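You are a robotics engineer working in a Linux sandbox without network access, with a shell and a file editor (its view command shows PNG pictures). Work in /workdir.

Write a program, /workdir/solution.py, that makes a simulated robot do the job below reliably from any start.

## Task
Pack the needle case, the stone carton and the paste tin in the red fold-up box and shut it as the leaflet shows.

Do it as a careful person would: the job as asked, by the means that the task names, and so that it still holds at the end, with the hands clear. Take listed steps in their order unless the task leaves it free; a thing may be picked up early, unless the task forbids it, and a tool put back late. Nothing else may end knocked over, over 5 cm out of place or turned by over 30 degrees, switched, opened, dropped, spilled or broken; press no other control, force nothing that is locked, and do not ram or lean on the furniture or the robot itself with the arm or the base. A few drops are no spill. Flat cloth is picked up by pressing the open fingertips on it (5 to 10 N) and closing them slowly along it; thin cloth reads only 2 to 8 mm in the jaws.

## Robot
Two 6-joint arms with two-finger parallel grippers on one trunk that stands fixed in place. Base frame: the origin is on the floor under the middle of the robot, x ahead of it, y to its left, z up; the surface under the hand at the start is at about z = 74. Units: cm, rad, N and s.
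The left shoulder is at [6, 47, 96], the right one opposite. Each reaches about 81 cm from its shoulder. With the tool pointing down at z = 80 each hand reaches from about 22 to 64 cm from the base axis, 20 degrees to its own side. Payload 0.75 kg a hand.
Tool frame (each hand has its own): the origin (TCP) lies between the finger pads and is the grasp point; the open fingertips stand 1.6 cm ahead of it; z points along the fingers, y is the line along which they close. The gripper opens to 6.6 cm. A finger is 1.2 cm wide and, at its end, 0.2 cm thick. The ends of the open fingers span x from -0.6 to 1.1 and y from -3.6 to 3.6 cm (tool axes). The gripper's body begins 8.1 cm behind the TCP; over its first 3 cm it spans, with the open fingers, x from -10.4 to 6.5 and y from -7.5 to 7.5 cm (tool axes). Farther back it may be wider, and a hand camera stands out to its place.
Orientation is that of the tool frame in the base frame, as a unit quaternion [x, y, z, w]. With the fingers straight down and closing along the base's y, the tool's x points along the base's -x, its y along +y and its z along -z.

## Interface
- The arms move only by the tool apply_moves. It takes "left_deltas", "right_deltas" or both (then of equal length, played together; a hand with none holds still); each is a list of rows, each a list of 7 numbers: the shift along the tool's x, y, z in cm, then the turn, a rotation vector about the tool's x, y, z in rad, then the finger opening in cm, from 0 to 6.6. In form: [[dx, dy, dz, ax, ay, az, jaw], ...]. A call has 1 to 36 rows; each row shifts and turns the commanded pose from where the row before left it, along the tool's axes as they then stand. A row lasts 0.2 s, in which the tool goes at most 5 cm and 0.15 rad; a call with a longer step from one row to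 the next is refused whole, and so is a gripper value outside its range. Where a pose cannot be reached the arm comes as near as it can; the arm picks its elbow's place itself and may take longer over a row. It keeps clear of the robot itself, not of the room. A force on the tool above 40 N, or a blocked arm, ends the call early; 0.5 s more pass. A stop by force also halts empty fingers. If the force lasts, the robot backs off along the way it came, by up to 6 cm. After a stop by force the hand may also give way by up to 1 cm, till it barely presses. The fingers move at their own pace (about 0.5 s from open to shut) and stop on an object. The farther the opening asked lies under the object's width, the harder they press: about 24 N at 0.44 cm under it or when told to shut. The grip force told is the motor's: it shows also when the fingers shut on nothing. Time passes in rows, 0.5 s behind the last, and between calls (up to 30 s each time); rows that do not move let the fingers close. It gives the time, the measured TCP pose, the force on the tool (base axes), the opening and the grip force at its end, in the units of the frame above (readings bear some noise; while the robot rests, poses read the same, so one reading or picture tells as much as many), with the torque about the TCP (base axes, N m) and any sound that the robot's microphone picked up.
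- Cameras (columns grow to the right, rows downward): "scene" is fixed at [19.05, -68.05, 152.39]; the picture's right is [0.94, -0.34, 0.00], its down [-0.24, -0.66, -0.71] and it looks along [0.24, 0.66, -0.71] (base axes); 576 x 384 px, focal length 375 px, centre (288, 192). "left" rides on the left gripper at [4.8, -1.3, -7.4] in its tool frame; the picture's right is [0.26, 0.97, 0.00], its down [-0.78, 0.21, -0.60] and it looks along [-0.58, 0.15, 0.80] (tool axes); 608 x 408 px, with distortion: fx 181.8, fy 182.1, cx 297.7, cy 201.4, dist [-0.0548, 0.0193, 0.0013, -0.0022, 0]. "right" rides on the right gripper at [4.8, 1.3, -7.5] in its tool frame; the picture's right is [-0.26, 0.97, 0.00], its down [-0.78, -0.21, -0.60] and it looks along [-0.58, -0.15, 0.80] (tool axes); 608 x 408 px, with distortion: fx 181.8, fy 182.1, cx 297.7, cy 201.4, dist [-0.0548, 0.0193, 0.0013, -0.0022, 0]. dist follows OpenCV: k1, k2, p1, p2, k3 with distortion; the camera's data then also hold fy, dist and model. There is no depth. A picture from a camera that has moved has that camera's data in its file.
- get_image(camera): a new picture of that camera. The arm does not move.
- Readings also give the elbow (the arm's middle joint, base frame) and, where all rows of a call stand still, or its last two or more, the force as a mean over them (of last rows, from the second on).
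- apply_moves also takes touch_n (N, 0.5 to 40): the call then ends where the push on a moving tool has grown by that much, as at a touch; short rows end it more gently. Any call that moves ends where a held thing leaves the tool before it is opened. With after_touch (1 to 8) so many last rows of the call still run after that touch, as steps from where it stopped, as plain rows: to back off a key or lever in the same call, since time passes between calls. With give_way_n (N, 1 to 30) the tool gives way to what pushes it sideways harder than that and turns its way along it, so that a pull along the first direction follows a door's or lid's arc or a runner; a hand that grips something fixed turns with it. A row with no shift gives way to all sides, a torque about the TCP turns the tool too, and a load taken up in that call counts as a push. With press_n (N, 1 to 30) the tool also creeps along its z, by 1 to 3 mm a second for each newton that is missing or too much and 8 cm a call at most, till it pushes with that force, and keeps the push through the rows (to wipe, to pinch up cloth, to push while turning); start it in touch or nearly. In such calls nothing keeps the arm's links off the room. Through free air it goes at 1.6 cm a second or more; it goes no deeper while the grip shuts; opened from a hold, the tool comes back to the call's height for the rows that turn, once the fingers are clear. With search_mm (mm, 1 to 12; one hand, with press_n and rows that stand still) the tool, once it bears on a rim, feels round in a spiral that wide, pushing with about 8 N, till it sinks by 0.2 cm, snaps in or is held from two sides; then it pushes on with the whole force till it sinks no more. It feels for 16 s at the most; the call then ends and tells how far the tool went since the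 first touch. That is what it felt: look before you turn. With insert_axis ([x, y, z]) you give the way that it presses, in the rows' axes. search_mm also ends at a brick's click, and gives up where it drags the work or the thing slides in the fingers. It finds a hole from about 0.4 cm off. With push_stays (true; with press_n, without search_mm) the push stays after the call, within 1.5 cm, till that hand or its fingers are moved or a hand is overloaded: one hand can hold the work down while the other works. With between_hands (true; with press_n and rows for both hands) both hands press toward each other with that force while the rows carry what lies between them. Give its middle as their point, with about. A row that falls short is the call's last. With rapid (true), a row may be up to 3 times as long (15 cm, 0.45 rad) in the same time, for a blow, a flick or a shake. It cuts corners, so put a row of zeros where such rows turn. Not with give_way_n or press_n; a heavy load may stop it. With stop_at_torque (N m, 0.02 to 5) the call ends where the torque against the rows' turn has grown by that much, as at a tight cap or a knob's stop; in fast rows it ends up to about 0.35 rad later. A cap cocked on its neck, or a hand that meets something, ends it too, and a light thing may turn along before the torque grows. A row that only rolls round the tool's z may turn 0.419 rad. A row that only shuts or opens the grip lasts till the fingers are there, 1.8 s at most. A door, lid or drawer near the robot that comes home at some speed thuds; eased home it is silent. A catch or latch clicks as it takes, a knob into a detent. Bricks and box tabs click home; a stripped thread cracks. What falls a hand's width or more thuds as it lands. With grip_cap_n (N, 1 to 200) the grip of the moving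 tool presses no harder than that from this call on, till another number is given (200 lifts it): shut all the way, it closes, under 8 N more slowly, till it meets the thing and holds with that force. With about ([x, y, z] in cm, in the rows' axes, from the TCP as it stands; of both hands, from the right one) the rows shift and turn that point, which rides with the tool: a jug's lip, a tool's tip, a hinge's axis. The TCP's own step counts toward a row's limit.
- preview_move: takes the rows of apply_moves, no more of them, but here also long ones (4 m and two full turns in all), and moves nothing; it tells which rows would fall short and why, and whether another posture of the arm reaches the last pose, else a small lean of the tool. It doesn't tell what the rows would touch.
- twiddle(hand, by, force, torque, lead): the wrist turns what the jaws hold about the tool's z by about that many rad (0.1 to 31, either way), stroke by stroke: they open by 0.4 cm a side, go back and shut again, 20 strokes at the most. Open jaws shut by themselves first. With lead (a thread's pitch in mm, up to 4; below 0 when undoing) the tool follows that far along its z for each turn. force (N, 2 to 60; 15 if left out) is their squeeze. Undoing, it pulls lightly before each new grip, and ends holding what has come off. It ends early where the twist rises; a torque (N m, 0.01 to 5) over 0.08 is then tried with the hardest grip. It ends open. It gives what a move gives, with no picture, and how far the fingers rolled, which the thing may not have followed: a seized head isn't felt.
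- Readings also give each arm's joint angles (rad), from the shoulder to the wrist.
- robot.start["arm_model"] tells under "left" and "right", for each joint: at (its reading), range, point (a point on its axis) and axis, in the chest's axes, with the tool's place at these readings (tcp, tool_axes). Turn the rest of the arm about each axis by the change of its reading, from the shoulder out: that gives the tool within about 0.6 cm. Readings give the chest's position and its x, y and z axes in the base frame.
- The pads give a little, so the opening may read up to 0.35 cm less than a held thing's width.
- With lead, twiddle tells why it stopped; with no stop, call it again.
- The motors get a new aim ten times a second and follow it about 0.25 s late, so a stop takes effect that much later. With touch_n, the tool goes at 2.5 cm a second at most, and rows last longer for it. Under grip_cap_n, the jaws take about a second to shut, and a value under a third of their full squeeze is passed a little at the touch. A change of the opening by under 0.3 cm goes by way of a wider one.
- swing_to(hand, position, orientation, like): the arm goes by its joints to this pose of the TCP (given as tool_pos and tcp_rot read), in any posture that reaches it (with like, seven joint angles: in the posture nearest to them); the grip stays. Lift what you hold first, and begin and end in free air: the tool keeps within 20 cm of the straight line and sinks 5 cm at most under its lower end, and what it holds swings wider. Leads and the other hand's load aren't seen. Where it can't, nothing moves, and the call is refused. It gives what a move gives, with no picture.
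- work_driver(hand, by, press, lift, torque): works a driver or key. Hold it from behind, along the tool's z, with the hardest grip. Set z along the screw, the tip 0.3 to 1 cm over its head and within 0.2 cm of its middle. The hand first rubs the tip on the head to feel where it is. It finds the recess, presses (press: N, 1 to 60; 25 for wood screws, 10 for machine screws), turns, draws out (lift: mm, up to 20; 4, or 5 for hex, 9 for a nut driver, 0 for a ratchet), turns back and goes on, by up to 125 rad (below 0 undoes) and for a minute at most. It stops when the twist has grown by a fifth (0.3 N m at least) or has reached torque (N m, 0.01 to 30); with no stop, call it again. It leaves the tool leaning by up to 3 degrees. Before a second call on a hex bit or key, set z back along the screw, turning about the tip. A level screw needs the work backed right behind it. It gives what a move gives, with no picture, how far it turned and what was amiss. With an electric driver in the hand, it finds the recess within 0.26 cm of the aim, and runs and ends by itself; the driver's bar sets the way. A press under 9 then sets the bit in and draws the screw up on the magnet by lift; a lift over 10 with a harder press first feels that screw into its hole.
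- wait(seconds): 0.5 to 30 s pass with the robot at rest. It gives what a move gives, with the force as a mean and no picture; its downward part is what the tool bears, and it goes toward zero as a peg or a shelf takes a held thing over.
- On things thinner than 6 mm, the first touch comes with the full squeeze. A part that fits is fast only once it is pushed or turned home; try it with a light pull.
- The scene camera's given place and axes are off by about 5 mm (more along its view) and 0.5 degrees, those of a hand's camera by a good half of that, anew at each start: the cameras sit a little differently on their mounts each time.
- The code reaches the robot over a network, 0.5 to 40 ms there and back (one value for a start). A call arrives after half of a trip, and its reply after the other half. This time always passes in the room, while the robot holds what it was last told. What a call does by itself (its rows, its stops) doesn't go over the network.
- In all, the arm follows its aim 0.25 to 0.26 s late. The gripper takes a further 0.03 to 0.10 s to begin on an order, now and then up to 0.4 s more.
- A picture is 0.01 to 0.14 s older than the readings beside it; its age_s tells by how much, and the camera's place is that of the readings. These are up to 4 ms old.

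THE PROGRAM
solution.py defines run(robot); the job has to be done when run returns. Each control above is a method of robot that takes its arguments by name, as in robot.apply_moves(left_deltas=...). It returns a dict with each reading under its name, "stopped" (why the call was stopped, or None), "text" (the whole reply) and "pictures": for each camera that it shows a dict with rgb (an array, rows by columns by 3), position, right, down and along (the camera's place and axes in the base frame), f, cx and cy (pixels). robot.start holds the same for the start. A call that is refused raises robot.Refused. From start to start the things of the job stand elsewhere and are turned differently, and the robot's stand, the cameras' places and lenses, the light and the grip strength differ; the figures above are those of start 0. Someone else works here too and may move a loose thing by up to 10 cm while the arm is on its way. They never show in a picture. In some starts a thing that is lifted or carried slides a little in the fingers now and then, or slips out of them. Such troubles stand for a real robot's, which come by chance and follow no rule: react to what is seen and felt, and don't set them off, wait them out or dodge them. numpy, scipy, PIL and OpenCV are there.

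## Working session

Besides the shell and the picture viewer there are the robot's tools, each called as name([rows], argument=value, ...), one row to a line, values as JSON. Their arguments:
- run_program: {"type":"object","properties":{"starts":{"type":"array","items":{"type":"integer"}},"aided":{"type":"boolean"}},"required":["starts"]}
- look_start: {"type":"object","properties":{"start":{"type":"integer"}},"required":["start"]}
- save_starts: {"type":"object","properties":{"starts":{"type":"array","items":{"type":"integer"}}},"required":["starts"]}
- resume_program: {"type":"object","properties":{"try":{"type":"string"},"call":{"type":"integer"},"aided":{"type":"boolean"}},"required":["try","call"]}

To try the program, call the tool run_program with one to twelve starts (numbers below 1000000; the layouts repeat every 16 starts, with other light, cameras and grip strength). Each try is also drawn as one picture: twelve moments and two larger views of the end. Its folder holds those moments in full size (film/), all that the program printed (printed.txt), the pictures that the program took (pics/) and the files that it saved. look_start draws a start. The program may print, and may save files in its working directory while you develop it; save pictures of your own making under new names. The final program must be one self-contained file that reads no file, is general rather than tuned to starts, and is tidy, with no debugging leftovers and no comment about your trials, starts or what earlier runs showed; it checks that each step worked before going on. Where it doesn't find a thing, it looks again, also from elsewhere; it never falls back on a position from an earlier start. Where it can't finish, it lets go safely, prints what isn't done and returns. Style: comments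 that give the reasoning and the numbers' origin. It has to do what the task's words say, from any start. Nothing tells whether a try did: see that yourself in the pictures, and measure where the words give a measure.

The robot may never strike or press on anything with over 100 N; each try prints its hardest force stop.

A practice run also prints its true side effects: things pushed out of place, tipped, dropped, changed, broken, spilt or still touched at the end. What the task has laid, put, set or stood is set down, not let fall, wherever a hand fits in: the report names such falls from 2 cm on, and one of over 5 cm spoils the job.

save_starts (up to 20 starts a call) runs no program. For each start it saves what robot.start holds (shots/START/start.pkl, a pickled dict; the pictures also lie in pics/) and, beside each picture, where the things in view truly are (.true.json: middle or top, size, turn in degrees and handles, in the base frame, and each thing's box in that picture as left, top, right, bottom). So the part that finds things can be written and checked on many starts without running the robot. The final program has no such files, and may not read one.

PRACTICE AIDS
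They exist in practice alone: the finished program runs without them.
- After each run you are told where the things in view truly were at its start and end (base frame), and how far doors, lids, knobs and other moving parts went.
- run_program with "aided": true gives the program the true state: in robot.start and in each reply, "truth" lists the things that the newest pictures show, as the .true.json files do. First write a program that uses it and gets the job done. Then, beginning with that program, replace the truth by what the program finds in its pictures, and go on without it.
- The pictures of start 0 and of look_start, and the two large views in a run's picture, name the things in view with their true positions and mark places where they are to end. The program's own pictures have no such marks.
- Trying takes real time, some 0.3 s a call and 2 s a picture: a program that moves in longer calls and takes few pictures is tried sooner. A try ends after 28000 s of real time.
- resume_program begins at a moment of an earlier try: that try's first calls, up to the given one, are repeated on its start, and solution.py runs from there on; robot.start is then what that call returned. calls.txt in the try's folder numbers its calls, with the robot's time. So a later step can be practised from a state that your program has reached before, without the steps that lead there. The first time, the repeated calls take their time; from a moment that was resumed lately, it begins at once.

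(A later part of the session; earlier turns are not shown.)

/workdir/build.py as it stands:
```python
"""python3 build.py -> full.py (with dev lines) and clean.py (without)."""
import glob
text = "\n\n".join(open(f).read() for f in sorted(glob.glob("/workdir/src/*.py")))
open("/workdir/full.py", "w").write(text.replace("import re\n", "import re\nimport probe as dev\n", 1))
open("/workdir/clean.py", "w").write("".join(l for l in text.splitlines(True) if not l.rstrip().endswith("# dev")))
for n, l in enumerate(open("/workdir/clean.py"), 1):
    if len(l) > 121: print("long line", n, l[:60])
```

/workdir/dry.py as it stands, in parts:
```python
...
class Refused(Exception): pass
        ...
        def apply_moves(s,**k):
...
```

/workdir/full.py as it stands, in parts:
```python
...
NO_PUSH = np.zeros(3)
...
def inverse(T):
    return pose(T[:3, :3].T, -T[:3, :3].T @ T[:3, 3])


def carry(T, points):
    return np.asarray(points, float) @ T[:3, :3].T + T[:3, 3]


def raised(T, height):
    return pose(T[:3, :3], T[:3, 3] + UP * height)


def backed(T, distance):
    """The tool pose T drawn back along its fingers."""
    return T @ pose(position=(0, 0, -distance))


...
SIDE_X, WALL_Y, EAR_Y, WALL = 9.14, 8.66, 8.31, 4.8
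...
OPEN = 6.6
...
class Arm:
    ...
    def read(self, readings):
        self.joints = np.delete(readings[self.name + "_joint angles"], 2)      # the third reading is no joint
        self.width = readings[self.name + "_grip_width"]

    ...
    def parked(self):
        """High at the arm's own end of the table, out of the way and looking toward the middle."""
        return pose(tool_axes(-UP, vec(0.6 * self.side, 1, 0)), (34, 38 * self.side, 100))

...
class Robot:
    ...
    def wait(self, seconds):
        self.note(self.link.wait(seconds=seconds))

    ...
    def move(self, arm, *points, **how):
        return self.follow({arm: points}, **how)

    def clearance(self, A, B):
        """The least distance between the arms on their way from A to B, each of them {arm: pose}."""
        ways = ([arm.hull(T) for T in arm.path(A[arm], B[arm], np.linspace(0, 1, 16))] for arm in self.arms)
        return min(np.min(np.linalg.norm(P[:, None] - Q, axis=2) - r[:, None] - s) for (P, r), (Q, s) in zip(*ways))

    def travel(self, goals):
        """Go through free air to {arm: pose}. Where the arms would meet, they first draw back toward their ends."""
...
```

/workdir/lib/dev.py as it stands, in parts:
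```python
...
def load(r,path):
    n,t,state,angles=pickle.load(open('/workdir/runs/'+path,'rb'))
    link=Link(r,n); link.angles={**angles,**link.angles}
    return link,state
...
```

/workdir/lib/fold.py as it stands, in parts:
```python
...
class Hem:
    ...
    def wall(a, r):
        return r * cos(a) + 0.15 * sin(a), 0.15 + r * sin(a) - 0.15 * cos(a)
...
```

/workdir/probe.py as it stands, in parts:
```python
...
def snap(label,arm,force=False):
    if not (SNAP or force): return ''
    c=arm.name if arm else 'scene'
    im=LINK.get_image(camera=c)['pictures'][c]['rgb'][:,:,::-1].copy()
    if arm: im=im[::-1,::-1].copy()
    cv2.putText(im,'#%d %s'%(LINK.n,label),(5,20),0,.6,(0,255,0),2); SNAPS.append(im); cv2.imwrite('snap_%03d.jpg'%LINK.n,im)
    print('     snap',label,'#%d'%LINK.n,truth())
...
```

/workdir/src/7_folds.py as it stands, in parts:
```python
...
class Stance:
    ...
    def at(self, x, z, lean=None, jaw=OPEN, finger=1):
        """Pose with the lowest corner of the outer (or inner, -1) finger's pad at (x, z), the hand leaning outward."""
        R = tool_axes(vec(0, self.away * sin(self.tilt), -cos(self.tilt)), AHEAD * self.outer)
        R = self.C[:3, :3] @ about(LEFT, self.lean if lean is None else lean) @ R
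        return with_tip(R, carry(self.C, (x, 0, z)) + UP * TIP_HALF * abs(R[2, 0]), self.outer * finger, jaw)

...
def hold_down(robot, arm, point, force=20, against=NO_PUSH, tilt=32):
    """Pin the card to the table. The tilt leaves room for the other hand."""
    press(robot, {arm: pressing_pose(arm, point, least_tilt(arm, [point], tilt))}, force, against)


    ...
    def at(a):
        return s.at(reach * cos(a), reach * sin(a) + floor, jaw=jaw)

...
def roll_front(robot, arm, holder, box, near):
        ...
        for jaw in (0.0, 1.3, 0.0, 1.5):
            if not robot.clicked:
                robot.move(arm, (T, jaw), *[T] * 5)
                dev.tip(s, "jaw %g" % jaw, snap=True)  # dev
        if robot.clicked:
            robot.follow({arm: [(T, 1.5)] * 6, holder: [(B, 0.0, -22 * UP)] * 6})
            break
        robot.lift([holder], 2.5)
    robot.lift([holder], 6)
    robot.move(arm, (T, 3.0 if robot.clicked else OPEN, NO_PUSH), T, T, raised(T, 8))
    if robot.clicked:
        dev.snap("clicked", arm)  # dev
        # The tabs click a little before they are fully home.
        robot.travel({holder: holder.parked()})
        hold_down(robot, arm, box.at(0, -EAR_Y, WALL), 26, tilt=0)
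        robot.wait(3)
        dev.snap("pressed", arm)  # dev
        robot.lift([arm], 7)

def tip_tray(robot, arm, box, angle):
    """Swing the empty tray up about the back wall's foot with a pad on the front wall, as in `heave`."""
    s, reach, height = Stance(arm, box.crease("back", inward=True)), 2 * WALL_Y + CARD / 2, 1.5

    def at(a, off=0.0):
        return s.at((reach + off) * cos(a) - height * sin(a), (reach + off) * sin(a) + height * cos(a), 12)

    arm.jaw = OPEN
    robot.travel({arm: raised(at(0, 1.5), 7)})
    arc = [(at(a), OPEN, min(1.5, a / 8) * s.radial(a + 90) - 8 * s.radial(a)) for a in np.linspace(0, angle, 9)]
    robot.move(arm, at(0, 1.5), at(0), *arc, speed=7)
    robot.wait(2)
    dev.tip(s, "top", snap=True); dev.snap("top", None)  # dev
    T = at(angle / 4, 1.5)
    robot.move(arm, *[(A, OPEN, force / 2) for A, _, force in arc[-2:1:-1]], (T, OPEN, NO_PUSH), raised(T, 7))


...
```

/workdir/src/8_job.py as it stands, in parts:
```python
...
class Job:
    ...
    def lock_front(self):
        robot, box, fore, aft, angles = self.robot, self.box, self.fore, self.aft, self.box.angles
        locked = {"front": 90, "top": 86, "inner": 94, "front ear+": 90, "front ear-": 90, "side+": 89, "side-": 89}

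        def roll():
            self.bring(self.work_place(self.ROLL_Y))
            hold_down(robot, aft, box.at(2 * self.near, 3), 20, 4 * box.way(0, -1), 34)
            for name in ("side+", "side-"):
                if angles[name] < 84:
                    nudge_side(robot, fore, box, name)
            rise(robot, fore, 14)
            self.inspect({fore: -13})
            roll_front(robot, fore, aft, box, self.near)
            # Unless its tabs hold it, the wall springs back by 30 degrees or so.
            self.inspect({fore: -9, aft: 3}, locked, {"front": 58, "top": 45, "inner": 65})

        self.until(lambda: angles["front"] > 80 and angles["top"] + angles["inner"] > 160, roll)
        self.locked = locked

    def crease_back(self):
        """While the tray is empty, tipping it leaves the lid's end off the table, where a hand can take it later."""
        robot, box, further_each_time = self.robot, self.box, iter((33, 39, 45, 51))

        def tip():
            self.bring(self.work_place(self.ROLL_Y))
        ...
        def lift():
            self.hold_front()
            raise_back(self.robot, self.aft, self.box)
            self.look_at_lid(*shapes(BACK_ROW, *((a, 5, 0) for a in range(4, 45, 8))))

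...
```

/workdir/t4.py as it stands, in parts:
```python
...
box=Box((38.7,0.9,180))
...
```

View /workdir/v/a.png

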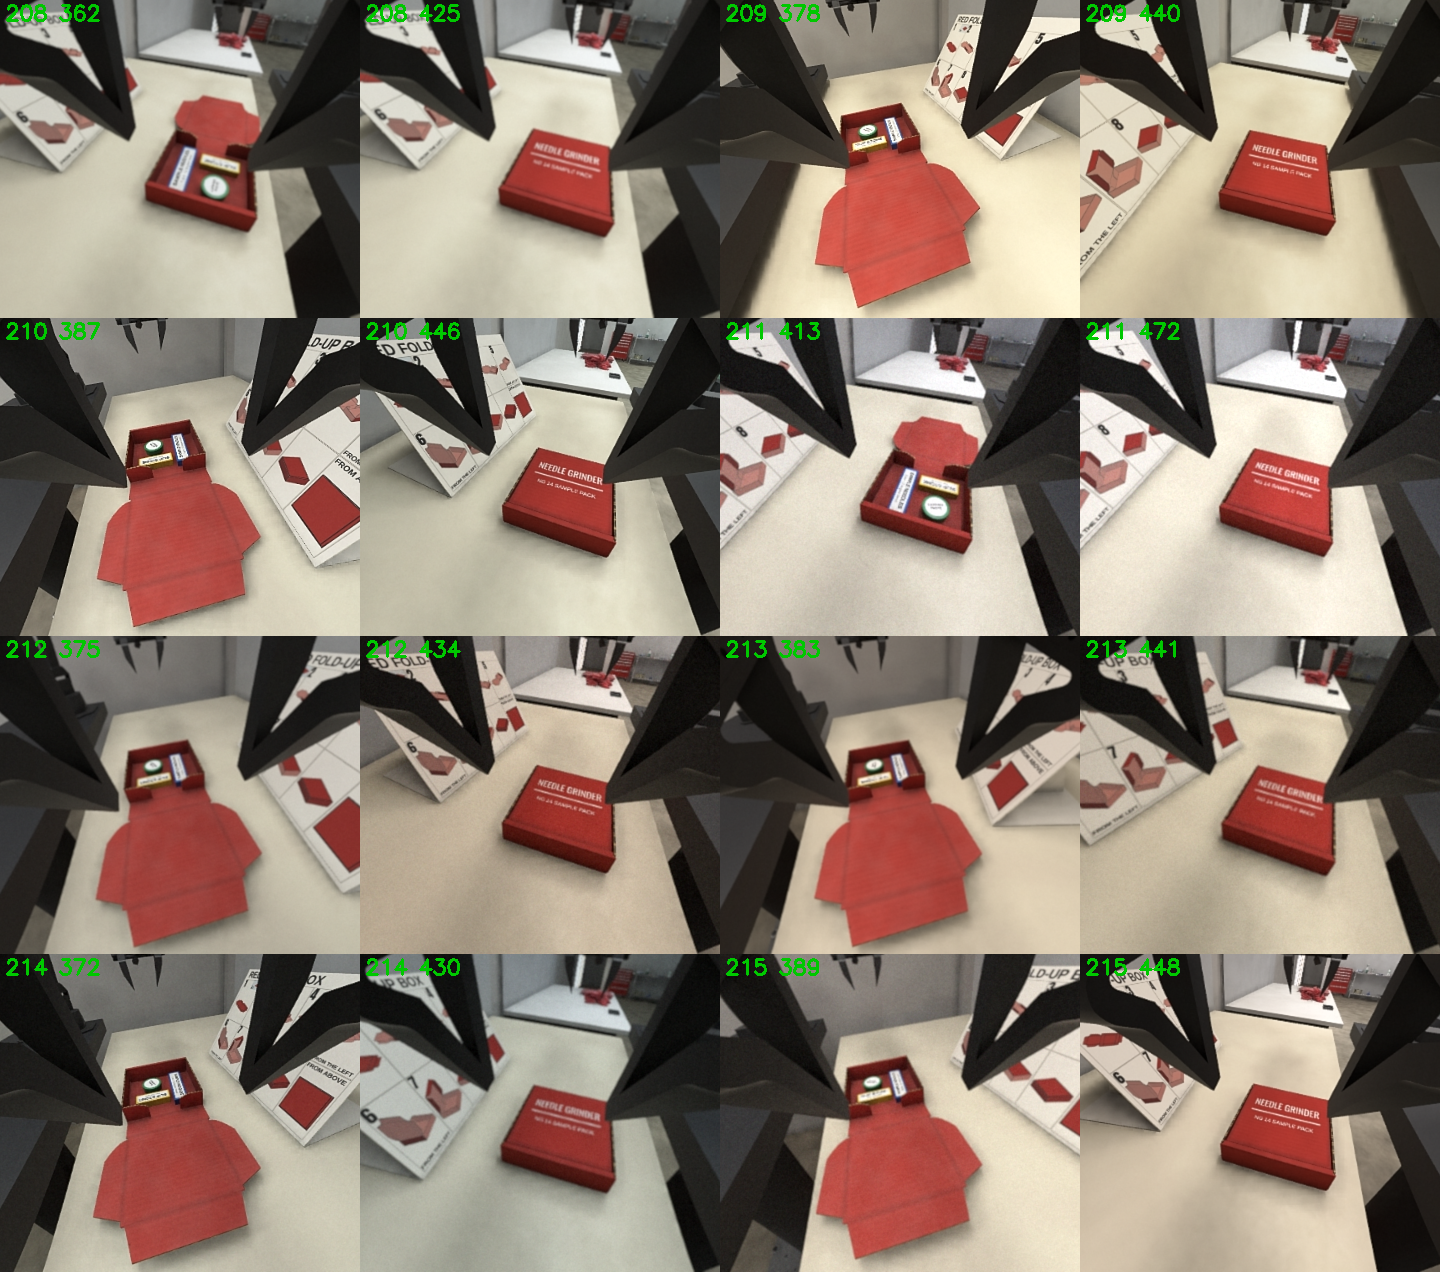

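```bash
cd /workdir; python3 - <<'E'
import re
for s in ('211','209','208'):
    L=[l.split() for l in open(f'runs/087_start{s}/calls.txt')]
    p=0; out=[]
    for n,t,_,name in L:
        t=float(t); d=t-p; p=t
        out.append({'get_image':'P','swing_to':'S','wait':'W%.0f'%d}.get(name,'%.1f'%d) + ('[#%s %.0f]'%(n,t) if int(n)%10==0 else ''))
    print(s,' '.join(out)); print()
E
```

```text
211 S S P 2.4 P 4.5 P 6.5 P 3.0[#10 20] P 7.8 P 6.1 P 2.5 P 2.1 P 2.4[#20 40] P 3.4 3.6 P 4.6 P 5.5 P 3.0 P[#30 61] 7.7 P 6.0 P 1.6 P 2.1 P 2.4 P[#40 81] 3.4 P P P P 1.0 P P P 3.8[#50 91] 3.0 4.9 0.7 3.0 P P 1.5 3.0 2.9 2.9[#60 113] P P 3.5 3.4 1.5 1.8 1.7 1.1 1.3 5.8[#70 133] W2 3.1 3.2 P P 3.3 2.9 2.9 0.8 2.9[#80 155] P P 1.7 3.3 2.2 1.7 1.7 1.2 1.3 5.7[#90 174] W3 3.1 3.1 P P 1.9 3.1 1.0 1.5 1.9[#100 192] 4.8 W10 2.9 3.3 P P 1.5 3.2 1.1 1.6[#110 221] 1.9 4.7 W11 2.9 3.1 P P 2.6 3.0 2.9[#120 253] 0.9 0.7 0.8 2.9 P P 2.0 P 2.6 2.9[#130 266] 7.2 P 8.2 W7 3.9 4.2 P 8.4 W6 3.9[#140 315] 3.0 3.6 P P 3.6 P 2.6 3.0 7.0 P[#150 337] 8.1 W2 4.0 4.8 3.8 W8 2.3 1.8 P 8.3[#160 381] W2 4.0 3.0 3.9 W8 2.3 3.0 1.5 P P[#170 408] 4.1 2.9 3.0 2.9 P P 2.3 P P 4.4[#180 428] 4.1 2.6 1.5 2.5 1.4 3.1 2.2 W4 2.3 3.0[#190 454] 3.6 3.7 W8 2.2 1.9 4.1 P P 2.7 3.0[#200 484] 2.9 0.9 0.8 2.9 P P 3.1 3.1 1.6 3.4[#210 503] 2.6 3.3 0.9 1.8 P 4.1 1.9 3.4 3.6 1.7[#220 526] 1.1 2.2 0.9 0.7 1.7 3.2 1.8 2.5 1.9 2.0[#230 544] 1.9 1.8 1.6 1.0 0.7 1.9 2.1 2.6 1.9 1.8[#240 562] 1.9 1.9 1.9 2.8 2.1 1.0 0.7 0.7 0.8 1.7[#250 577] 0.8 2.0 3.1 S S 2.8 P P 11.0 3.2[#260 602] 1.1 P 4.0 2.5 3.6 3.5 2.3 1.9 2.9 2.1[#270 626] 2.6 1.9 1.9 2.0 1.9 1.9 0.7 2.6 1.9 1.9[#280 645] 2.0 1.7 1.9 0.8 2.5 1.9 1.9 2.0 1.9 1.9[#290 664] 1.8 2.1 4.5 P P 2.2 2.9 2.9 0.8 2.9[#300 684] P P 2.0 3.3 3.8 4.1 W2 3.3 3.4 3.7[#310 710] P P 3.5 P 1.5 P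 2.6 2.0 2.0 1.3[#320 723] 2.0 2.3 S S 2.8 P P 5.4 P 1.2[#330 738] P 2.6 6.9 P 1.8 2.6 P 3.5 P 1.4[#340 757] P 2.6 6.3 P 1.8 2.6 P 3.4 P 1.2[#350 775] P 1.1 1.0 P 1.4 P 1.2 P 2.6 6.1[#360 788] P 1.8 2.5 P 2.9 P P 4.2 3.6 3.9[#370 808] 1.6 2.3 5.3 W4 3.7 1.9 4.0 P P 5.7[#380 836] 3.0 6.7 W10 5.2 6.9 P P 8.6 2.9 2.9[#390 883] 6.8 W10 5.1 7.2 P P 4.9 3.0 5.3 W4[#400 929] 2.1 2.0 4.3 P P 5.0 4.2 1.9 5.6 0.9[#410 955] 1.7 3.5 2.0 3.3 1.8 1.4 3.3 0.7 3.1 2.4[#420 978] W6 4.0 P P 3.2 1.7 2.8

209 S S P 2.9 P 4.6 P 5.3 P 3.2[#10 19] P 7.7 P 6.1 P 1.7 P 2.2 P 2.5[#20 39] P 3.6 2.5 P 4.3 P 5.3 P 3.0 P[#30 58] 7.6 P 6.1 P 1.7 P 2.1 P 2.3 P[#40 78] 3.3 P P P P 3.5 P 1.3 P 2.7[#50 91] 2.4 P 1.2 0.7 0.8 0.7 0.8 0.7 2.6 P[#60 101] 2.2 P 1.4 P 2.6 3.8 P 1.2 0.7 2.4[#70 115] P 3.9 3.0 4.6 1.1 1.0 0.7 2.4 P P[#80 132] 3.3 S 3.3 1.4 S 1.7 1.8 1.3 1.5 5.8[#90 154] W2 3.2 3.1 P P 1.6 3.4 1.5 1.7 1.9[#100 173] 1.1 1.4 5.7 W3 2.9 3.2 P P 2.1 3.1[#110 195] 1.0 1.6 1.9 4.8 W10 3.0 3.2 P P 1.7[#120 222] 3.1 1.2 1.5 2.0 4.8 W10 2.9 3.2 P P[#130 252] 2.6 3.0 3.0 0.9 0.8 0.9 3.0 P P 2.0[#140 268] P 3.0 3.0 7.0 P 8.7 2.4 W6 3.9 4.3[#150 307] P 8.8 W6 4.0 2.9 3.6 P P 3.4 P[#160 336] 2.4 3.0 7.0 P 7.9 W2 4.0 4.9 3.8 W9[#170 380] 2.3 1.8 P 8.5 W2 4.0 3.0 3.9 W8 2.3[#180 415] 3.0 1.6 P P 4.0 3.0 2.9 1.0 0.7 3.0[#190 435] P P 2.3 P P 4.3 4.2 2.6 1.5 3.4[#200 453] 1.6 3.1 2.2 W4 2.4 3.0 3.5 3.8 W8 2.2[#210 487] 1.9 4.0 P P 2.7 2.9 3.0 0.9 0.8 0.7[#220 504] 3.0 P P 4.2 3.2 1.8 P 4.0 2.1 3.3[#230 526] 4.2 1.7 1.0 0.7 1.6 1.3 3.1 0.7 1.8 1.8[#240 544] 2.0 1.3 3.1 1.0 0.8 1.5 2.6 1.9 2.0 1.9[#250 562] 1.8 1.9 0.8 2.5 2.0 1.9 2.0 1.9 2.0 0.7[#260 579] 2.6 2.0 1.9 2.2 2.7 2.2 4.2 S 3.8 S[#270 602] 3.6 W4 3.1 3.2 P P 1.9 3.4 4.0 3.9[#280 629] W3 3.3 3.4 4.0 P P 3.6 P 1.3 P[#290 647] 2.6 6.0 P 1.8 0.7 0.8 0.7 0.8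 0.7 2.6[#300 664] P 3.4 P 1.3 P 2.6 6.7 P 1.7 0.8[#310 681] 0.7 0.8 0.7 0.8 3.8 P 3.6 P 1.2 P[#320 693] 2.5 6.0 P 1.8 0.8 0.7 0.8 0.7 0.7 2.5[#330 709] P 3.0 P P 4.3 3.5 4.0 1.6 2.3 5.5[#340 733] W4 3.7 2.0 3.8 P P 5.5 3.0 6.7 W10[#350 772] 5.2 6.8 P P 8.6 2.7 3.0 6.8 W10 5.1[#360 821] 7.0 P P 4.8 2.9 5.4 W4 2.2 2.1 4.2[#370 853] P P 4.9 4.0 2.0 5.5 1.0 1.8 3.6 1.9[#380 878] 3.4 1.8 0.8 1.5 3.4 0.7 3.2 2.3 W6 4.3[#390 905] S S P P 3.1 1.8 2.7

208 S S P 3.5 P 4.6 P 5.9 P 3.0[#10 20] P 7.7 P 6.1 P 1.9 P 2.1 P 2.3[#20 40] P 3.5 2.4 P 4.7 P 6.0 P 3.1 P[#30 60] 7.7 P 6.1 P 2.1 P 2.2 P 2.3 P[#40 80] 3.4 P P P P 1.8 P 1.2 P 2.6[#50 91] 3.3 P 1.2 0.7 0.7 2.5 P 1.9 P 1.4[#60 103] P 2.6 2.4 P 1.1 0.8 2.3 P 3.9 2.9[#70 119] 5.0 0.7 2.9 P P 1.5 2.9 3.0 3.1 P[#80 138] P 3.5 3.3 1.7 1.7 1.8 1.1 1.3 5.7 W3[#90 161] 3.1 3.2 P P 1.6 3.3 1.2 1.7 1.7 1.2[#100 178] 1.3 5.7 W2 3.2 3.1 P P 1.8 3.4 0.9[#110 200] 1.6 1.9 4.7 W11 2.9 3.1 P P 1.5 3.2[#120 230] 1.2 1.5 1.9 4.8 W10 2.9 3.2 P P 2.6[#130 258] 2.9 3.0 0.9 0.7 1.0 2.9 P P 1.0 3.0[#140 274] 2.9 3.0 P P 2.0 P 2.8 2.9 7.0 P[#150 294] 8.6 2.3 W6 3.9 4.3 P 8.5 W6 3.9 3.0[#160 342] 3.6 P P 3.3 P 2.3 3.0 7.0 P 4.0[#170 365] 1.3 4.5 W2 4.0 4.9 S 3.9 W8 2.3 1.8[#180 398] P 8.5 W2 3.9 3.0 3.8 W8 2.4 2.9 1.6[#190 435] S P P 4.1 2.9 3.0 0.7 3.0 P P[#200 449] 2.3 P P 4.3 4.2 2.5 1.5 2.6 1.3 3.2[#210 471] 2.1 W4 2.3 3.0 3.5 3.8 W8 2.1 1.9 4.0[#220 506] P P 2.5 3.0 2.9 0.9 0.9 2.9 P P[#230 519] 4.2 3.2 1.7 3.3 2.7 3.3 0.9 1.8 P 4.0[#240 544] 1.9 3.4 4.0 2.1 2.4 1.8 1.6 2.9 2.1 2.6[#250 569] 1.9 1.7 1.9 2.4 1.9 2.7 2.2 4.3 S 3.8[#260 592] S 3.6 W4 3.1 3.0 P P 2.0 3.4 3.7[#270 616] 4.0 W2 3.3 3.4 3.7 P P 3.5 P 1.2[#280 637] P 2.6 6.4 P 1.8 0.7 0.7 0.7 0.8 0.8[#290 652] 2.6 P 3.8 P 1.2 P 2.6 6.3 P 1.8[#300 670] 2.5 P 3.6 P 1.2 P 2.6 6.4 P 1.8[#310 688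] 0.7 0.7 0.8 2.5 P 3.0 P P 4.3 3.5[#320 704] 3.9 1.6 2.3 5.3 W4 3.7 1.9 4.0 P P[#330 730] 5.7 2.9 6.8 W10 5.1 7.1 P P 8.6 3.1[#340 780] 3.0 6.7 W10 5.1 7.0 P P 4.7 2.9 5.3[#350 825] W4 2.2 1.9 4.4 P P 5.0 4.1 2.1 5.5[#360 854] 1.4 1.9 3.5 1.9 3.1 2.0 0.8 1.4 3.3 0.7[#370 874] 3.2 2.3 W6 4.0 S S P P 2.9 1.7[#380 895] 2.8
```

```bash
cd /workdir; grep -n -B12 -A8 "260 t=560" runs/086_start104/log.txt | cut -c1-200; python3 - <<'E'
import pickle,numpy as np,full as F
np.set_printoptions(precision=2,suppress=True,linewidth=200)
L=pickle.load(open('runs/086_start104/log.pkl','rb'))
n0,k,JOB,ang=pickle.load(open('runs/086_start104/ck_5.pkl','rb'))
r=JOB.robot
for n,t,name,d in L:
    if 250<=n<=268:
        P={a:d[a.name][0] for a in r.arms}
        print(n,round(t,1),name,'clear %.1f'%r.clearance(P,P),*[(a,g[:3,3],np.round(g[:3,2],2),np.round(g[:3,0],2)) for a,(g,ac,w,push,Fo,J,h,q) in d.items()])
E
grep -h "would meet" runs/0[78]*/log.txt | wc -l;  grep -c "would meet" runs/0[78]*/log.txt | grep -v ":0"
```

```text
93-   [243 t=539] ['stopped in row 10 (left hand): the held thing left the tool; the commanded pose is now the measured one']
94-    . jaw 0 [ 0.42 -0.17  0.32] w 0.85 F [ 5.  1. 10.] tilt 0
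95-     snap jaw 0 #247 be+=88 inner=116 top=64 s-=88
96-    . jaw 1.3 [ 0.49 -0.16  0.27] w 1.24 F [4. 1. 9.] tilt 0
97-     snap jaw 1.3 #249 inner=108 top=69 fe-=90
98-    . jaw 0 [ 0.44 -0.11  0.22] w 0.89 F [ 3. -1. 12.] tilt 0
99-     snap jaw 0 #251 inner=110
100-    . jaw 1.5 [ 0.64 -0.12  0.27] w 1.48 F [2. 0. 8.] tilt 0
101-     snap jaw 1.5 #253 
102-   [257 t=555] ['heard: click, click']
103-    . jaw 0 [ 0.35 -0.13  0.27] w 0.85 F [ 5.  2. 10.] tilt 0
104-     snap jaw 0 #258 inner=100 top=80
105:   [260 t=560] ['right hand out of reach, approached as far as the arm can: row 10 (row 10: the arm would meet the other arm; short by 0.7 cm and 0']
106-   [261 t=560] ['right hand out of reach, approached as far as the arm can: row 1 (row 1: the arm would meet the other arm; short by 1.5 cm and 0.0']
107-     snap clicked #263 inner=89 top=90
108-     snap pressed #270 
109-  LOOK #274 t=586 votes 317/1 at [ 39.1   3.1 177.6] err -0.7 0.2 1 | be+ 93(88) inner 94(89) top 85(90)
110-CHECKPOINT 6 call 274
111-END #274 t=586 real 710
250 546.3 apply_moves clear -0.4 ('left', array([43.5 , 11.54, 75.89]), array([ 0.,  0., -1.]), array([-1., -0.,  0.])) ('right', array([31.64, 11.72, 80.67]), array([ 0.23,  0.42, -0.88]), array([ 0.11, -0.91, -0.41]))
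252 548.2 apply_moves clear -0.4 ('left', array([43.5 , 11.54, 75.89]), array([ 0.,  0., -1.]), array([-1., -0.,  0.])) ('right', array([31.64, 11.72, 80.67]), array([ 0.23,  0.42, -0.88]), array([ 0.11, -0.91, -0.41]))
254 550.1 apply_moves clear -0.3 ('left', array([43.5 , 11.54, 75.89]), array([ 0.,  0., -1.]), array([-1., -0.,  0.])) ('right', array([31.64, 11.72, 83.17]), array([ 0.23,  0.42, -0.88]), array([ 0.11, -0.91, -0.41]))
255 550.9 apply_moves clear -0.4 ('left', array([43.5 , 11.54, 75.89]), array([ 0.,  0., -1.]), array([-1., -0.,  0.])) ('right', array([31.64, 12.04, 83.17]), array([ 0.23,  0.42, -0.88]), array([ 0.11, -0.91, -0.41]))
256 553.4 apply_moves clear -0.5 ('left', array([43.5 , 11.54, 75.89]), array([ 0.,  0., -1.]), array([-1., -0.,  0.])) ('right', array([31.64, 12.04, 80.67]), array([ 0.23,  0.42, -0.88]), array([ 0.11, -0.91, -0.41]))
257 555.3 apply_moves clear -0.5 ('left', array([43.5 , 11.54, 75.89]), array([ 0.,  0., -1.]), array([-1., -0.,  0.])) ('right', array([31.64, 12.04, 80.67]), array([ 0.23,  0.42, -0.88]), array([ 0.11, -0.91, -0.41]))
259 557.2 apply_moves clear -0.5 ('left', array([43.5 , 11.54, 75.89]), array([ 0.,  0., -1.]), array([-1., -0.,  0.])) ('right', array([31.64, 12.04, 80.67]), array([ 0.23,  0.42, -0.88]), array([ 0.11, -0.91, -0.41]))
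260 559.8 apply_moves clear 1.2 ('left', array([43.5 , 11.54, 75.89]), array([ 0.,  0., -1.]), array([-1., -0.,  0.])) ('right', array([31.64, 12.04, 86.67]), array([ 0.23,  0.42, -0.88]), array([ 0.11, -0.91, -0.41]))
261 560.5 apply_moves clear 1.2 ('left', array([43.5 , 11.54, 75.89]), array([ 0.,  0., -1.]), array([-1., -0.,  0.])) ('right', array([31.64, 12.04, 86.67]), array([ 0.23,  0.42, -0.88]), array([ 0.11, -0.91, -0.41]))
262 562.6 apply_moves clear -0.8 ('left', array([43.5 , 11.54, 83.89]), array([ 0.,  0., -1.]), array([-1., -0.,  0.])) ('right', array([31.64, 12.04, 86.67]), array([ 0.23,  0.42, -0.88]), array([ 0.11, -0.91, -0.41]))
264 567.2 apply_moves clear 39.9 ('left', array([43.82, 14.31, 86.39]), array([-0.,  0., -1.]), array([-1.  ,  0.05,  0.  ])) ('right', array([ 34., -38., 100.]), array([-0., -0., -1.]), array([-0.86, -0.51,  0.  ]))
265 568.0 swing_to clear 39.9 ('left', array([43.82, 14.31, 86.39]), array([-0.,  0., -1.]), array([-1.  ,  0.05,  0.  ])) ('right', array([ 34., -38., 100.]), array([-0., -0., -1.]), array([-0.86, -0.51,  0.  ]))
266 571.7 apply_moves clear 32.0 ('left', array([38.12, 11.11, 89.7 ]), array([ 0., -0., -1.]), array([ 0.,  1., -0.])) ('right', array([ 34., -38., 100.]), array([-0., -0., -1.]), array([-0.86, -0.51,  0.  ]))
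267 572.5 swing_to clear 32.0 ('left', array([38.12, 11.11, 89.7 ]), array([ 0., -0., -1.]), array([ 0.,  1., -0.])) ('right', array([ 34., -38., 100.]), array([-0., -0., -1.]), array([-0.86, -0.51,  0.  ]))
268 576.0 apply_moves clear 34.2 ('left', array([38.12, 11.11, 80.85]), array([ 0.,  0., -1.]), array([0., 1., 0.])) ('right', array([ 34., -38., 100.]), array([-0., -0., -1.]), array([-0.86, -0.51,  0.  ]))
2
runs/086_start104/log.txt:2
```

```bash
cd /workdir; sed -n '262,275p' runs/087_start209/calls.txt; cat > solution.py <<'E'
import numpy as np, cv2
def run(robot):
    def show(label, rep):
        p = robot.get_image(camera="left"); q = robot.get_image(camera="scene")
        t = {x['name'][16:]: (x.get('now'), np.round(x.get('centre', [0]), 2).tolist()) for r in (p, q) for x in r['truth'] if x['name'][16:] in ('wall top', 'inner wall', 'front wall')}
        print(label, rep['left_tool_pos'], rep['left_wrist_force'], t, [l for l in rep['text'].split('\n') if 'heard' in l or 'stopped' in l])
    show("pressed", robot.start)
    for dx in (-0.35, -0.35, 1.05, 0.35):
        robot.apply_moves(left_deltas=[[0, 0, -1, 0, 0, 0, 0]] * 5 + [[dx * 3, 0, 0, 0, 0, 0, 0], [-dx * 2, 0, 0, 0, 0, 0, 0]])
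        show("  up", robot.wait(seconds=1))
        robot.apply_moves(left_deltas=[[0, 0, 0.5, 0, 0, 0, 0]] * 10)
        show("shift %g" % dx, robot.wait(seconds=3))
E
```

```text
262 583.8 s apply_moves
263 585.7 s apply_moves
264 587.9 s apply_moves
265 590.6 s apply_moves
266 592.8 s apply_moves
267 597.0 s apply_moves
268 597.8 s swing_to
269 601.6 s apply_moves
270 602.4 s swing_to
271 606.0 s apply_moves
272 609.5 s wait
273 612.6 s apply_moves
274 615.8 s apply_moves
275 615.9 s get_image
```

resume_program(try="087_start209", call=272, aided=true)

```text
start 209: the program ran to its end; ended at 649 s after 34 calls; force stops 2, the hardest at 47 N; side effects: none; picture: runs/088_start209/film.png
truly, at the start (base frame, cm): needle case middle [48.2, 27.7, 74.9], turned 79.0 degrees; red fold-up box inside top [28.0, 4.1, 74.3], turned 174.0 degrees; stone carton middle [31.1, -41.3, 75.0], turned 70.0 degrees; paste tin middle [29.6, 30.1, 75.0], turned -50.0 degrees; red fold-up box middle [28.0, 4.3, 74.1], turned 174.0 degrees; red fold-up box inner wall middle [29.8, 20.7, 74.1], turned to 0.0 degrees (shut 90.0, open 0.0); red fold-up box wall top middle [29.5, 18.0, 74.1], turned to -0.0 degrees (shut 90.0, open 0.0); red fold-up box left back ear middle [38.3, -7.9, 74.1], turned to 0.0 degrees (shut 90.0, open 0.0); red fold-up box left lid wing middle [36.1, -18.7, 74.1], turned to 0.0 degrees (shut 90.0, open 0.0); red fold-up box back wall middle [26.8, -6.8, 74.1], turned to -0.0 degrees (shut 90.0, open 0.0); red fold-up box front wall middle [29.2, 15.3, 74.1], turned to -0.0 degrees (shut 90.0, open 0.0); red fold-up box left front ear middle [40.7, 14.2, 74.1], turned to -0.0 degrees (shut 90.0, open 0.0); red fold-up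 box lid middle [25.7, -17.2, 74.1], turned to 0.0 degrees (shut 90.0, open 0.0); red fold-up box left side middle [39.5, 3.0, 74.1], turned to 0.0 degrees (shut 90.0, open 0.0); red fold-up box right front ear middle [17.7, 16.7, 74.1], turned to -0.0 degrees (shut 90.0, open 0.0); red fold-up box lid flap middle [24.6, -27.3, 74.1], turned to 0.0 degrees (shut 90.0, open 0.0)
truly, at the end (base frame, cm): needle case middle [48.7, 37.7, 74.9], turned 90.0 degrees; red fold-up box inside top [38.1, 2.0, 74.3], turned -177.0 degrees; stone carton middle [31.1, -41.3, 75.0], turned 70.0 degrees; paste tin middle [28.7, 39.3, 75.0], turned 14.0 degrees; red fold-up box middle [38.1, 2.2, 74.2], turned -177.0 degrees; red fold-up box wall top middle [37.7, 10.5, 79.0], turned to 79.3 degrees (shut 90.0, open 0.0); red fold-up box front wall middle [37.7, 10.9, 76.6], turned to 89.5 degrees (shut 90.0, open 0.0); red fold-up box inner wall middle [37.7, 10.2, 76.7], turned to 99.7 degrees (shut 90.0, open 0.0); red fold-up box right front ear middle [31.5, 10.2, 76.6], turned to 89.6 degrees (shut 90.0, open 0.0); red fold-up box right side middle [29.0, 1.7, 76.6], turned to 88.9 degrees (shut 90.0, open 0.0); red fold-up box left side middle [47.3, 2.7, 76.6], turned to 88.9 degrees (shut 90.0, open 0.0); red fold-up box right back ear middle [32.1, -6.4, 76.6], turned to 90.9 degrees (shut 90.0, open 0.0); red fold-up box left back ear middle [45.0, -5.7, 76.6], turned to 92.2 degrees (shut 90.0, open 0.0); red fold-up box back wall middle [38.7, -8.9, 74.2], turned to -0.1 degrees (shut 90.0, open 0.0); red fold-up box lid flap middle [39.7, -29.5, 74.2], turned to 0.3 degrees (shut 90.0, open 0.0); red fold-up box right lid wing middle [28.7, -20.2, 74.2], turned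 to 1.0 degrees (shut 90.0, open 0.0)
truly, parts that move: red fold-up box inner wall turns from 90 (shut) to 0 (open) degrees: 0 at the start, 0 to 123.9 on the way, 99.7 at the end; red fold-up box wall top turns from 90 (shut) to 0 (open) degrees: -0 at the start, -0 to 81.5 on the way, 79.3 at the end; red fold-up box left back ear turns from 90 (shut) to 0 (open) degrees: 0 at the start, -29.6 to 157.3 on the way, 92.2 at the end; red fold-up box left lid wing turns from 90 (shut) to 0 (open) degrees: 0 at the start, 0 to 3.9 on the way, 1.3 at the end; red fold-up box back wall turns from 90 (shut) to 0 (open) degrees: -0 at the start, -1.6 to 11.8 on the way, -0.1 at the end; red fold-up box front wall turns from 90 (shut) to 0 (open) degrees: -0 at the start, -6.1 to 90.6 on the way, 89.5 at the end; red fold-up box left front ear turns from 90 (shut) to 0 (open) degrees: -0 at the start, -29.6 to 136.3 on the way, 89.6 at the end; red fold-up box lid turns from 90 (shut) to 0 (open) degrees: 0 at the start, -0.6 to 4.5 on the way, 0 at the end
pressed [36.53, 13.63, 78.04] [1.7, 0.2, 2.2] {'front wall': (89.5, [37.6, 11.4, 76.6]), 'wall top': (81.3, [37.6, 11.1, 79.0]), 'inner wall': (97.8, [37.6, 10.7, 76.7])} []
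  up [36.34, 12.88, 81.29] [4.6, -5.3, -2.9] {'wall top': (81.3, [37.6, 11.1, 79.0]), 'front wall': (89.5, [37.6, 11.4, 76.6]), 'inner wall': (97.8, [37.6, 10.7, 76.7])} []
shift -0.35 [36.68, 12.98, 78.83] [-0.9, 0.3, 16.6] {'wall top': (79.6, [37.7, 10.8, 79.0]), 'front wall': (90.5, [37.7, 11.2, 76.6]), 'inner wall': (99.4, [37.7, 10.5, 76.7])} []
  up [36.35, 12.5, 81.28] [6.1, -6.7, -2.9] {'wall top': (79.5, [37.4, 11.2, 79.0]), 'inner wall': (99.5, [37.4, 10.8, 76.7]), 'front wall': (89.5, [37.4, 11.6, 76.6])} []
shift -0.35 [36.87, 11.98, 80.74] [-0.2, 0.2, -0.6] {'wall top': (79.3, [37.7, 10.5, 79.0]), 'inner wall': (99.7, [37.7, 10.2, 76.7]), 'front wall': (89.5, [37.7, 10.9, 76.6])} []
  up [37.12, 12.79, 85.77] [-3.0, 4.2, -0.8] {'wall top': (79.3, [37.7, 10.5, 79.0]), 'inner wall': (99.7, [37.7, 10.2, 76.7]), 'front wall': (89.5, [37.7, 10.9, 76.6])} []
shift 1.05 [37.04, 12.74, 81.7] [0.7, -0.9, 2.1] {'wall top': (79.3, [37.7, 10.5, 79.0]), 'front wall': (89.5, [37.7, 10.9, 76.6]), 'inner wall': (99.7, [37.7, 10.2, 76.7])} []
  up [36.88, 13.24, 85.14] [-1.4, 2.1, -3.2] {'wall top': (79.3, [37.7, 10.5, 79.0]), 'front wall': (89.5, [37.7, 10.9, 76.6]), 'inner wall': (99.7, [37.7, 10.2, 76.7])} []
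shift 0.35 [36.98, 13.11, 81.65] [0.2, -0.7, 3.2] {'wall top': (79.3, [37.7, 10.5, 79.0]), 'front wall': (89.5, [37.7, 10.9, 76.6]), 'inner wall': (99.7, [37.7, 10.2, 76.7])} []
```

```bash
cd /workdir; python3 - <<'E'
import pickle,numpy as np,glob,re,full as F
np.set_printoptions(precision=2,suppress=True,linewidth=200)
for R in sorted(glob.glob('runs/08[0-6]_*')+glob.glob('runs/079_*')):
    try: L=pickle.load(open(R+'/log.pkl','rb')); b=pickle.load(open(R+'/ck_6.pkl','rb'))[2].box
    except Exception: continue
    txt=open(R+'/log.txt').read()
    for i,(n,t,name,d) in enumerate(L[:-1]):
        for a,(g,ac,w,push,Fo,J,h,q) in d.items():
            if name=='wait' and abs(push[2]+26)<.1:
                tip=lambda T:F.carry(F.inverse(b.frame)@T,F.TIP)
                m=re.findall(r'snap (clicked|pressed) #\d+ (.*)',txt)
                print(R[5:],'goal',tip(g),'act',tip(ac),'F',Fo,m[-2:])
E
```

```text
079_start1 goal [ 0.52 -7.67  5.25] act [ 0.61 -7.57  5.09] F [5.5, -4.1, 34.3] []
079_start10 goal [ 1.35 -7.59  5.25] act [ 1.48 -7.64  5.05] F [0.7, -2.0, 31.2] []
079_start12 goal [ 1.22 -7.65  5.25] act [ 1.22 -7.8   5.13] F [0.1, -0.9, 30.8] []
079_start15 goal [ 1.21 -7.81  5.25] act [ 1.35 -7.87  5.14] F [-1.7, 0.4, 30.2] []
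080_start13 goal [-1.07 -7.76  5.25] act [-1.11 -7.78  5.1 ] F [1.7, 2.6, 32.7] []
080_start14 goal [ 0.43 -7.8   5.25] act [ 0.41 -7.76  5.12] F [5.7, -5.7, 33.3] []
080_start2 goal [ 0.51 -8.51  5.25] act [ 0.58 -8.6   5.06] F [4.8, -4.4, 29.9] []
080_start5 goal [ 1.38 -7.22  5.25] act [ 1.54 -7.4   4.89] F [2.8, -3.1, 28.9] []
081_start0 goal [ 1.01 -7.94  5.25] act [ 1.05 -8.02  5.07] F [2.8, -3.3, 32.3] []
081_start11 goal [ 1.3  -7.83  5.25] act [ 1.28 -7.88  5.15] F [2.9, -3.7, 32.3] []
081_start4 goal [ 0.47 -8.38  5.25] act [ 0.53 -8.32  5.14] F [4.0, -5.0, 35.4] []
081_start9 goal [ 0.28 -7.75  5.25] act [ 0.35 -7.99  5.08] F [5.0, -5.3, 29.3] []
083_start32 goal [ 0.94 -7.27  5.25] act [ 1.09 -7.39  4.85] F [2.6, -4.1, 28.1] []
084_start1 goal [ 1.31 -8.33  5.25] act [ 1.48 -8.36  5.07] F [3.4, -4.1, 33.6] []
084_start11 goal [ 0.94 -8.24  5.25] act [ 0.91 -8.32  5.17] F [0.2, -1.1, 32.6] []
085_start12 goal [ 0.2  -8.53  5.25] act [ 0.22 -8.7   5.08] F [1.6, -3.5, 33.2] [('clicked', 'inner=90 top=90'), ('pressed', '')]
086_start10 goal [ 0.84 -8.79  5.25] act [ 0.91 -8.85  5.11] F [-0.6, -0.8, 33.9] [('clicked', 'top=88 inner=91'), ('pressed', '')]
086_start101 goal [ 0.91 -8.1   5.25] act [ 0.88 -8.14  5.18] F [1.9, -1.9, 32.2] [('clicked', 's+=89 inner=90 top=89'), ('pressed', '')]
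086_start104 goal [ 1.38 -8.33  5.25] act [ 1.54 -8.38  5.08] F [6.7, -7.6, 32.8] [('clicked', 'inner=89 top=90'), ('pressed', '')]
086_start109 goal [-0.86 -7.76  5.25] act [-0.91 -7.82  5.09] F [3.6, 4.4, 32.9] [('clicked', 'top=89 inner=90 s+=89'), ('pressed', '')]
086_start113 goal [ 0.55 -8.63  5.25] act [ 0.6  -8.59  5.1 ] F [5.2, -5.1, 32.3] [('clicked', 'inner=96 top=83'), ('pressed', 'inner=93 top=87')]
086_start32 goal [ 0.29 -7.96  5.25] act [ 0.68 -8.09  5.  ] F [-1.2, -1.3, 30.2] [('clicked', 'inner=92 top=88 s-=89'), ('pressed', 'top=90')]
```

```bash
cd /workdir; cat ed.py; python3 - <<'E'
p='src/7_folds.py'; s=open(p).read()
old=s[s.index("    robot.lift([holder], 6)\n    robot.move(arm, (T, 3.0 if robot.clicked"):s.index("def tip_tray")]
new='''    robot.lift([holder], 1.5)
    robot.move(holder, backed(holder.goal, 10))     # straight up, it would pass too near the other hand's camera
    robot.travel({holder: holder.parked()})
    robot.move(arm, (T, 3.0 if robot.clicked else OPEN, NO_PUSH), T, T, raised(T, 8))
    dev.snap("clicked", arm)  # dev


'''
s=s.replace(old,new); open(p,'w').write(s)
p='src/8_job.py'; s=open(p).read()
old='''        self.locked = locked
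'''
new='''        self.locked = locked
        # The tabs click a little before they are fully home, so the ridge is pressed once more above the inner wall.
        hold_down(robot, fore, box.at(0, 0.2 - EAR_Y, WALL), 26, tilt=0)
        robot.wait(3)
        dev.snap("pressed", fore)  # dev
        robot.lift([fore], 7)
'''
assert old in s
s=s.replace(old,new); open(p,'w').write(s)
E
sed -n '/^def roll_front/,/^def tip_tray/p' src/7_folds.py | tail -32; python3 build.py; cat dry.py | head -80
```

```text
def sub(f,a,b,cnt=1):
    f='/workdir/'+f; s=open(f).read(); assert a in s,(f,a); open(f,'w').write(s.replace(a,b,cnt))
def span(f,start,end,new):
    f='/workdir/'+f; s=open(f).read(); i=s.index(start); j=s.index(end,i) if end else len(s); open(f,'w').write(s[:i]+new+s[j:])
        robot.move(arm, (T, arm.jaw, -14 * UP), (T, jaw, -16 * UP), *[T] * 5, speed=4, go_on=False)
        dev.tip(s, "squeeze", snap=True)  # dev
        if arm.width < 1.5:
            break
    T = s.at(0.2, s.tip()[2], 0, 1.05)
    robot.move(arm, (T, 1.1, -2 * UP))
    dev.tip(s, "home", snap=True)  # dev
    # The tabs drop into their slots once the other hand presses the ridge flat while the jaws work the wall.
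    robot.lift([holder], 7)
    R = about(LEFT, -15) @ pressing_pose(holder, box.at(0, 0), 25)[:3, :3]
    robot.clicked = False
    for inward in (0.05, -0.2, 0.35):
        middle = carry(inverse(box.frame) @ arm.actual, TIP)[1]
        B = pose(R, box.at(6 * near, middle + inward, 4.9) - R @ (TIP + AHEAD * TIP_HALF))
        robot.move(holder, raised(B, 2.5))
        robot.move(holder, raised(B, 0.8), B, (B, 0.0, -16 * UP), B, B, speed=4)
        for jaw in (0.0, 1.3, 0.0, 1.5):
            if not robot.clicked:
                robot.move(arm, (T, jaw), *[T] * 5)
                dev.tip(s, "jaw %g" % jaw, snap=True)  # dev
        if robot.clicked:
            robot.follow({arm: [(T, 1.5)] * 6, holder: [(B, 0.0, -22 * UP)] * 6})
            break
        robot.lift([holder], 2.5)
    robot.lift([holder], 1.5)
    robot.move(holder, backed(holder.goal, 10))     # straight up, it would pass too near the other hand's camera
    robot.travel({holder: holder.parked()})
    robot.move(arm, (T, 3.0 if robot.clicked else OPEN, NO_PUSH), T, T, raised(T, 8))
    dev.snap("clicked", arm)  # dev


def tip_tray(robot, arm, box, angle):
"""Kinematic dry run: python3 dry.py [layouts] [seeds]"""
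import sys, pickle, json, glob, types, traceback, collections, numpy as np
import clean as F
from clean import *
np.set_printoptions(precision=1,suppress=True,linewidth=200)
class Refused(Exception): pass
def where():
    return '/'.join(f.name for f in traceback.extract_stack() if f.filename.endswith('clean.py') and f.name not in ('follow','move','until','rows','<dictcomp>','<listcomp>','<lambda>'))
def dry(k,seed,foot=None):
    rng=np.random.default_rng(seed*100+k)
    st=pickle.load(open(f'shots/{k}/start.pkl','rb'))
    t=json.load(open(glob.glob(f'shots/{k}/**/*scene.true.json',recursive=True)[0])); t=t if isinstance(t,list) else t.get('things',t)
    true={x['name']:vec(*x['centre'][:2],x['yaw']) for x in t if 'yaw' in x and 'centre' in x}
    S=types.SimpleNamespace(held=None,rows=0,calls=0,worst={},item=None)
    def note(kind,value,limit):
        if value<limit:
            key=(kind,where())
            S.worst[key]=min(S.worst.get(key,9e9),value)
    class Link:
        start=st
        def reply(s):
            r={'text':'heard: click','stopped':None}
            for a in job.robot.arms:
                r[a.name+'_joint angles']=np.insert(a.motor_joints(a.goal),2,0); r[a.name+'_grip_width']=max(a.jaw,0.2) if a.jaw>0 or not S.held else S.held
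            return r
        def wait(s,seconds): S.rows+=seconds*5; return s.reply()
        def swing_to(s,**k):
            r=s.reply(); r[k['hand']+'_joint angles']=np.array(k['like']); return r
        def apply_moves(s,**k):
            arms=job.robot.arms; n=len(next(iter(k.values()))); S.rows+=n+2.5; S.calls+=1
            w=where(); travel=w.endswith('travel')
            box=getattr(job,'box',None)
            if box is not None and travel:
                pts=placed(panel_frames(box.frame,box.angles),RIM_PANEL,RIM_POINT)[::2]
            for i in range(n):
                P={a:(a.passed[i][1] if a.name+'_deltas' in k else a.goal) for a in arms}
                H={a:a.hull(P[a]) for a in arms}
                (A,r),(B,q)=H.values()
                note('arm-arm'+('' if 'twist' not in w else ' '+sys._getframe(3).f_locals.get('name','')),np.min(np.linalg.norm(A[:,None]-B,axis=2)-r[:,None]-q),0.8)
                for a in arms:
                    if a.name+'_deltas' not in k: continue
                    j=a.motor_joints(P[a]); m=np.r_[j-a.kin.LOW,a.kin.HIGH-j]
                    note('joint %d %s'%(np.argmin(m)%6+1,a.name[0]),np.degrees(m.min()),2.5)
                    note('elbow '+a.name[0],np.degrees(j[2]-a.kin.CRANK),8)
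                    note('wrist '+a.name[0],np.degrees(j[4]),3)
                    C,r=H[a]; x,y,z=C.T
                    note('leaflet '+a.name[0],np.min(np.where((abs(y)<23+r)&(z<TABLE_Z+32),(S.foot-x)*cos(28)+(z-TABLE_Z)*sin(28)-r,9)),0.2)
                    note('platform '+a.name[0],np.min(np.hypot(np.maximum(x-PLATFORM_X,0),np.maximum(z-PLATFORM_Z,0))[:15]-r[:15]),0.8)
                    note('table '+a.name[0],np.min((z-TABLE_Z-r)[:9]),0.5)
                    if box is not None and travel:
                        note('box '+a.name[0],np.min(np.linalg.norm(C[:,None]-pts,axis=2)-r[:,None]),0.7)
                    for it in job.items:
                        if it.place is not None and it is not S.item and z.min()<TABLE_Z+8:
                            L=np.abs(carry(inverse(lying(*it.place)),C)-[0,0,1])-np.array(it.size)/2
                            note('item '+it.name[:5]+' '+a.name[0],np.min(np.linalg.norm(np.maximum(L,0),axis=1)-r),0.5)
            return s.reply()
    Link.Refused=Refused
    job=Job(Link())
    S.foot=foot or FOOT.get(k,60)
    def calibrate(robot):
        for a in robot.arms: robot.swing(a,a.parked())
        b=true['red fold-up box']
        for a in robot.arms:
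            V=list(viewpoints(a,carry(lying(*b),(0,3,0)))); note('viewpoints',len(V),9)
            for T in V: robot.travel({a:T})
            robot.travel({a:a.parked()})
        for a in robot.arms:
            m=a.motor_joints(a.goal); a.offsets=np.radians(rng.normal(0,1,6)*[0.6,0.8,0.8,3.5,2,3.5]); a.goal=a.kin.forward(m+a.offsets)
        return Box(b)
    def look(robot,box,cams,*guesses,scan=()):
        box.place=box.place+rng.normal(0,1,3)*[0.15,0.3,0.6]
        g=dict(guesses[0]) if guesses else {}
        if 'back' in g and len(guesses)>5: g={'back':rng.uniform(26,35),'lid':0,'flap':63 if g['flap'] else 0}
        if g.get('back')==9: g={'back':rng.uniform(5,12)}
        if 'back' in g or not g or len(guesses)==1: box.angles.update(g)
        else: box.angles.update({n:v+rng.uniform(-4,4) for n,v in g.items()})
        for n in scan:
            if 'ear' in n and box.angles[n]==0: box.angles[n]=rng.uniform(-48,-12)
    def see(self,pictures):
        if self.place is None: self.place=true[self.name]
```

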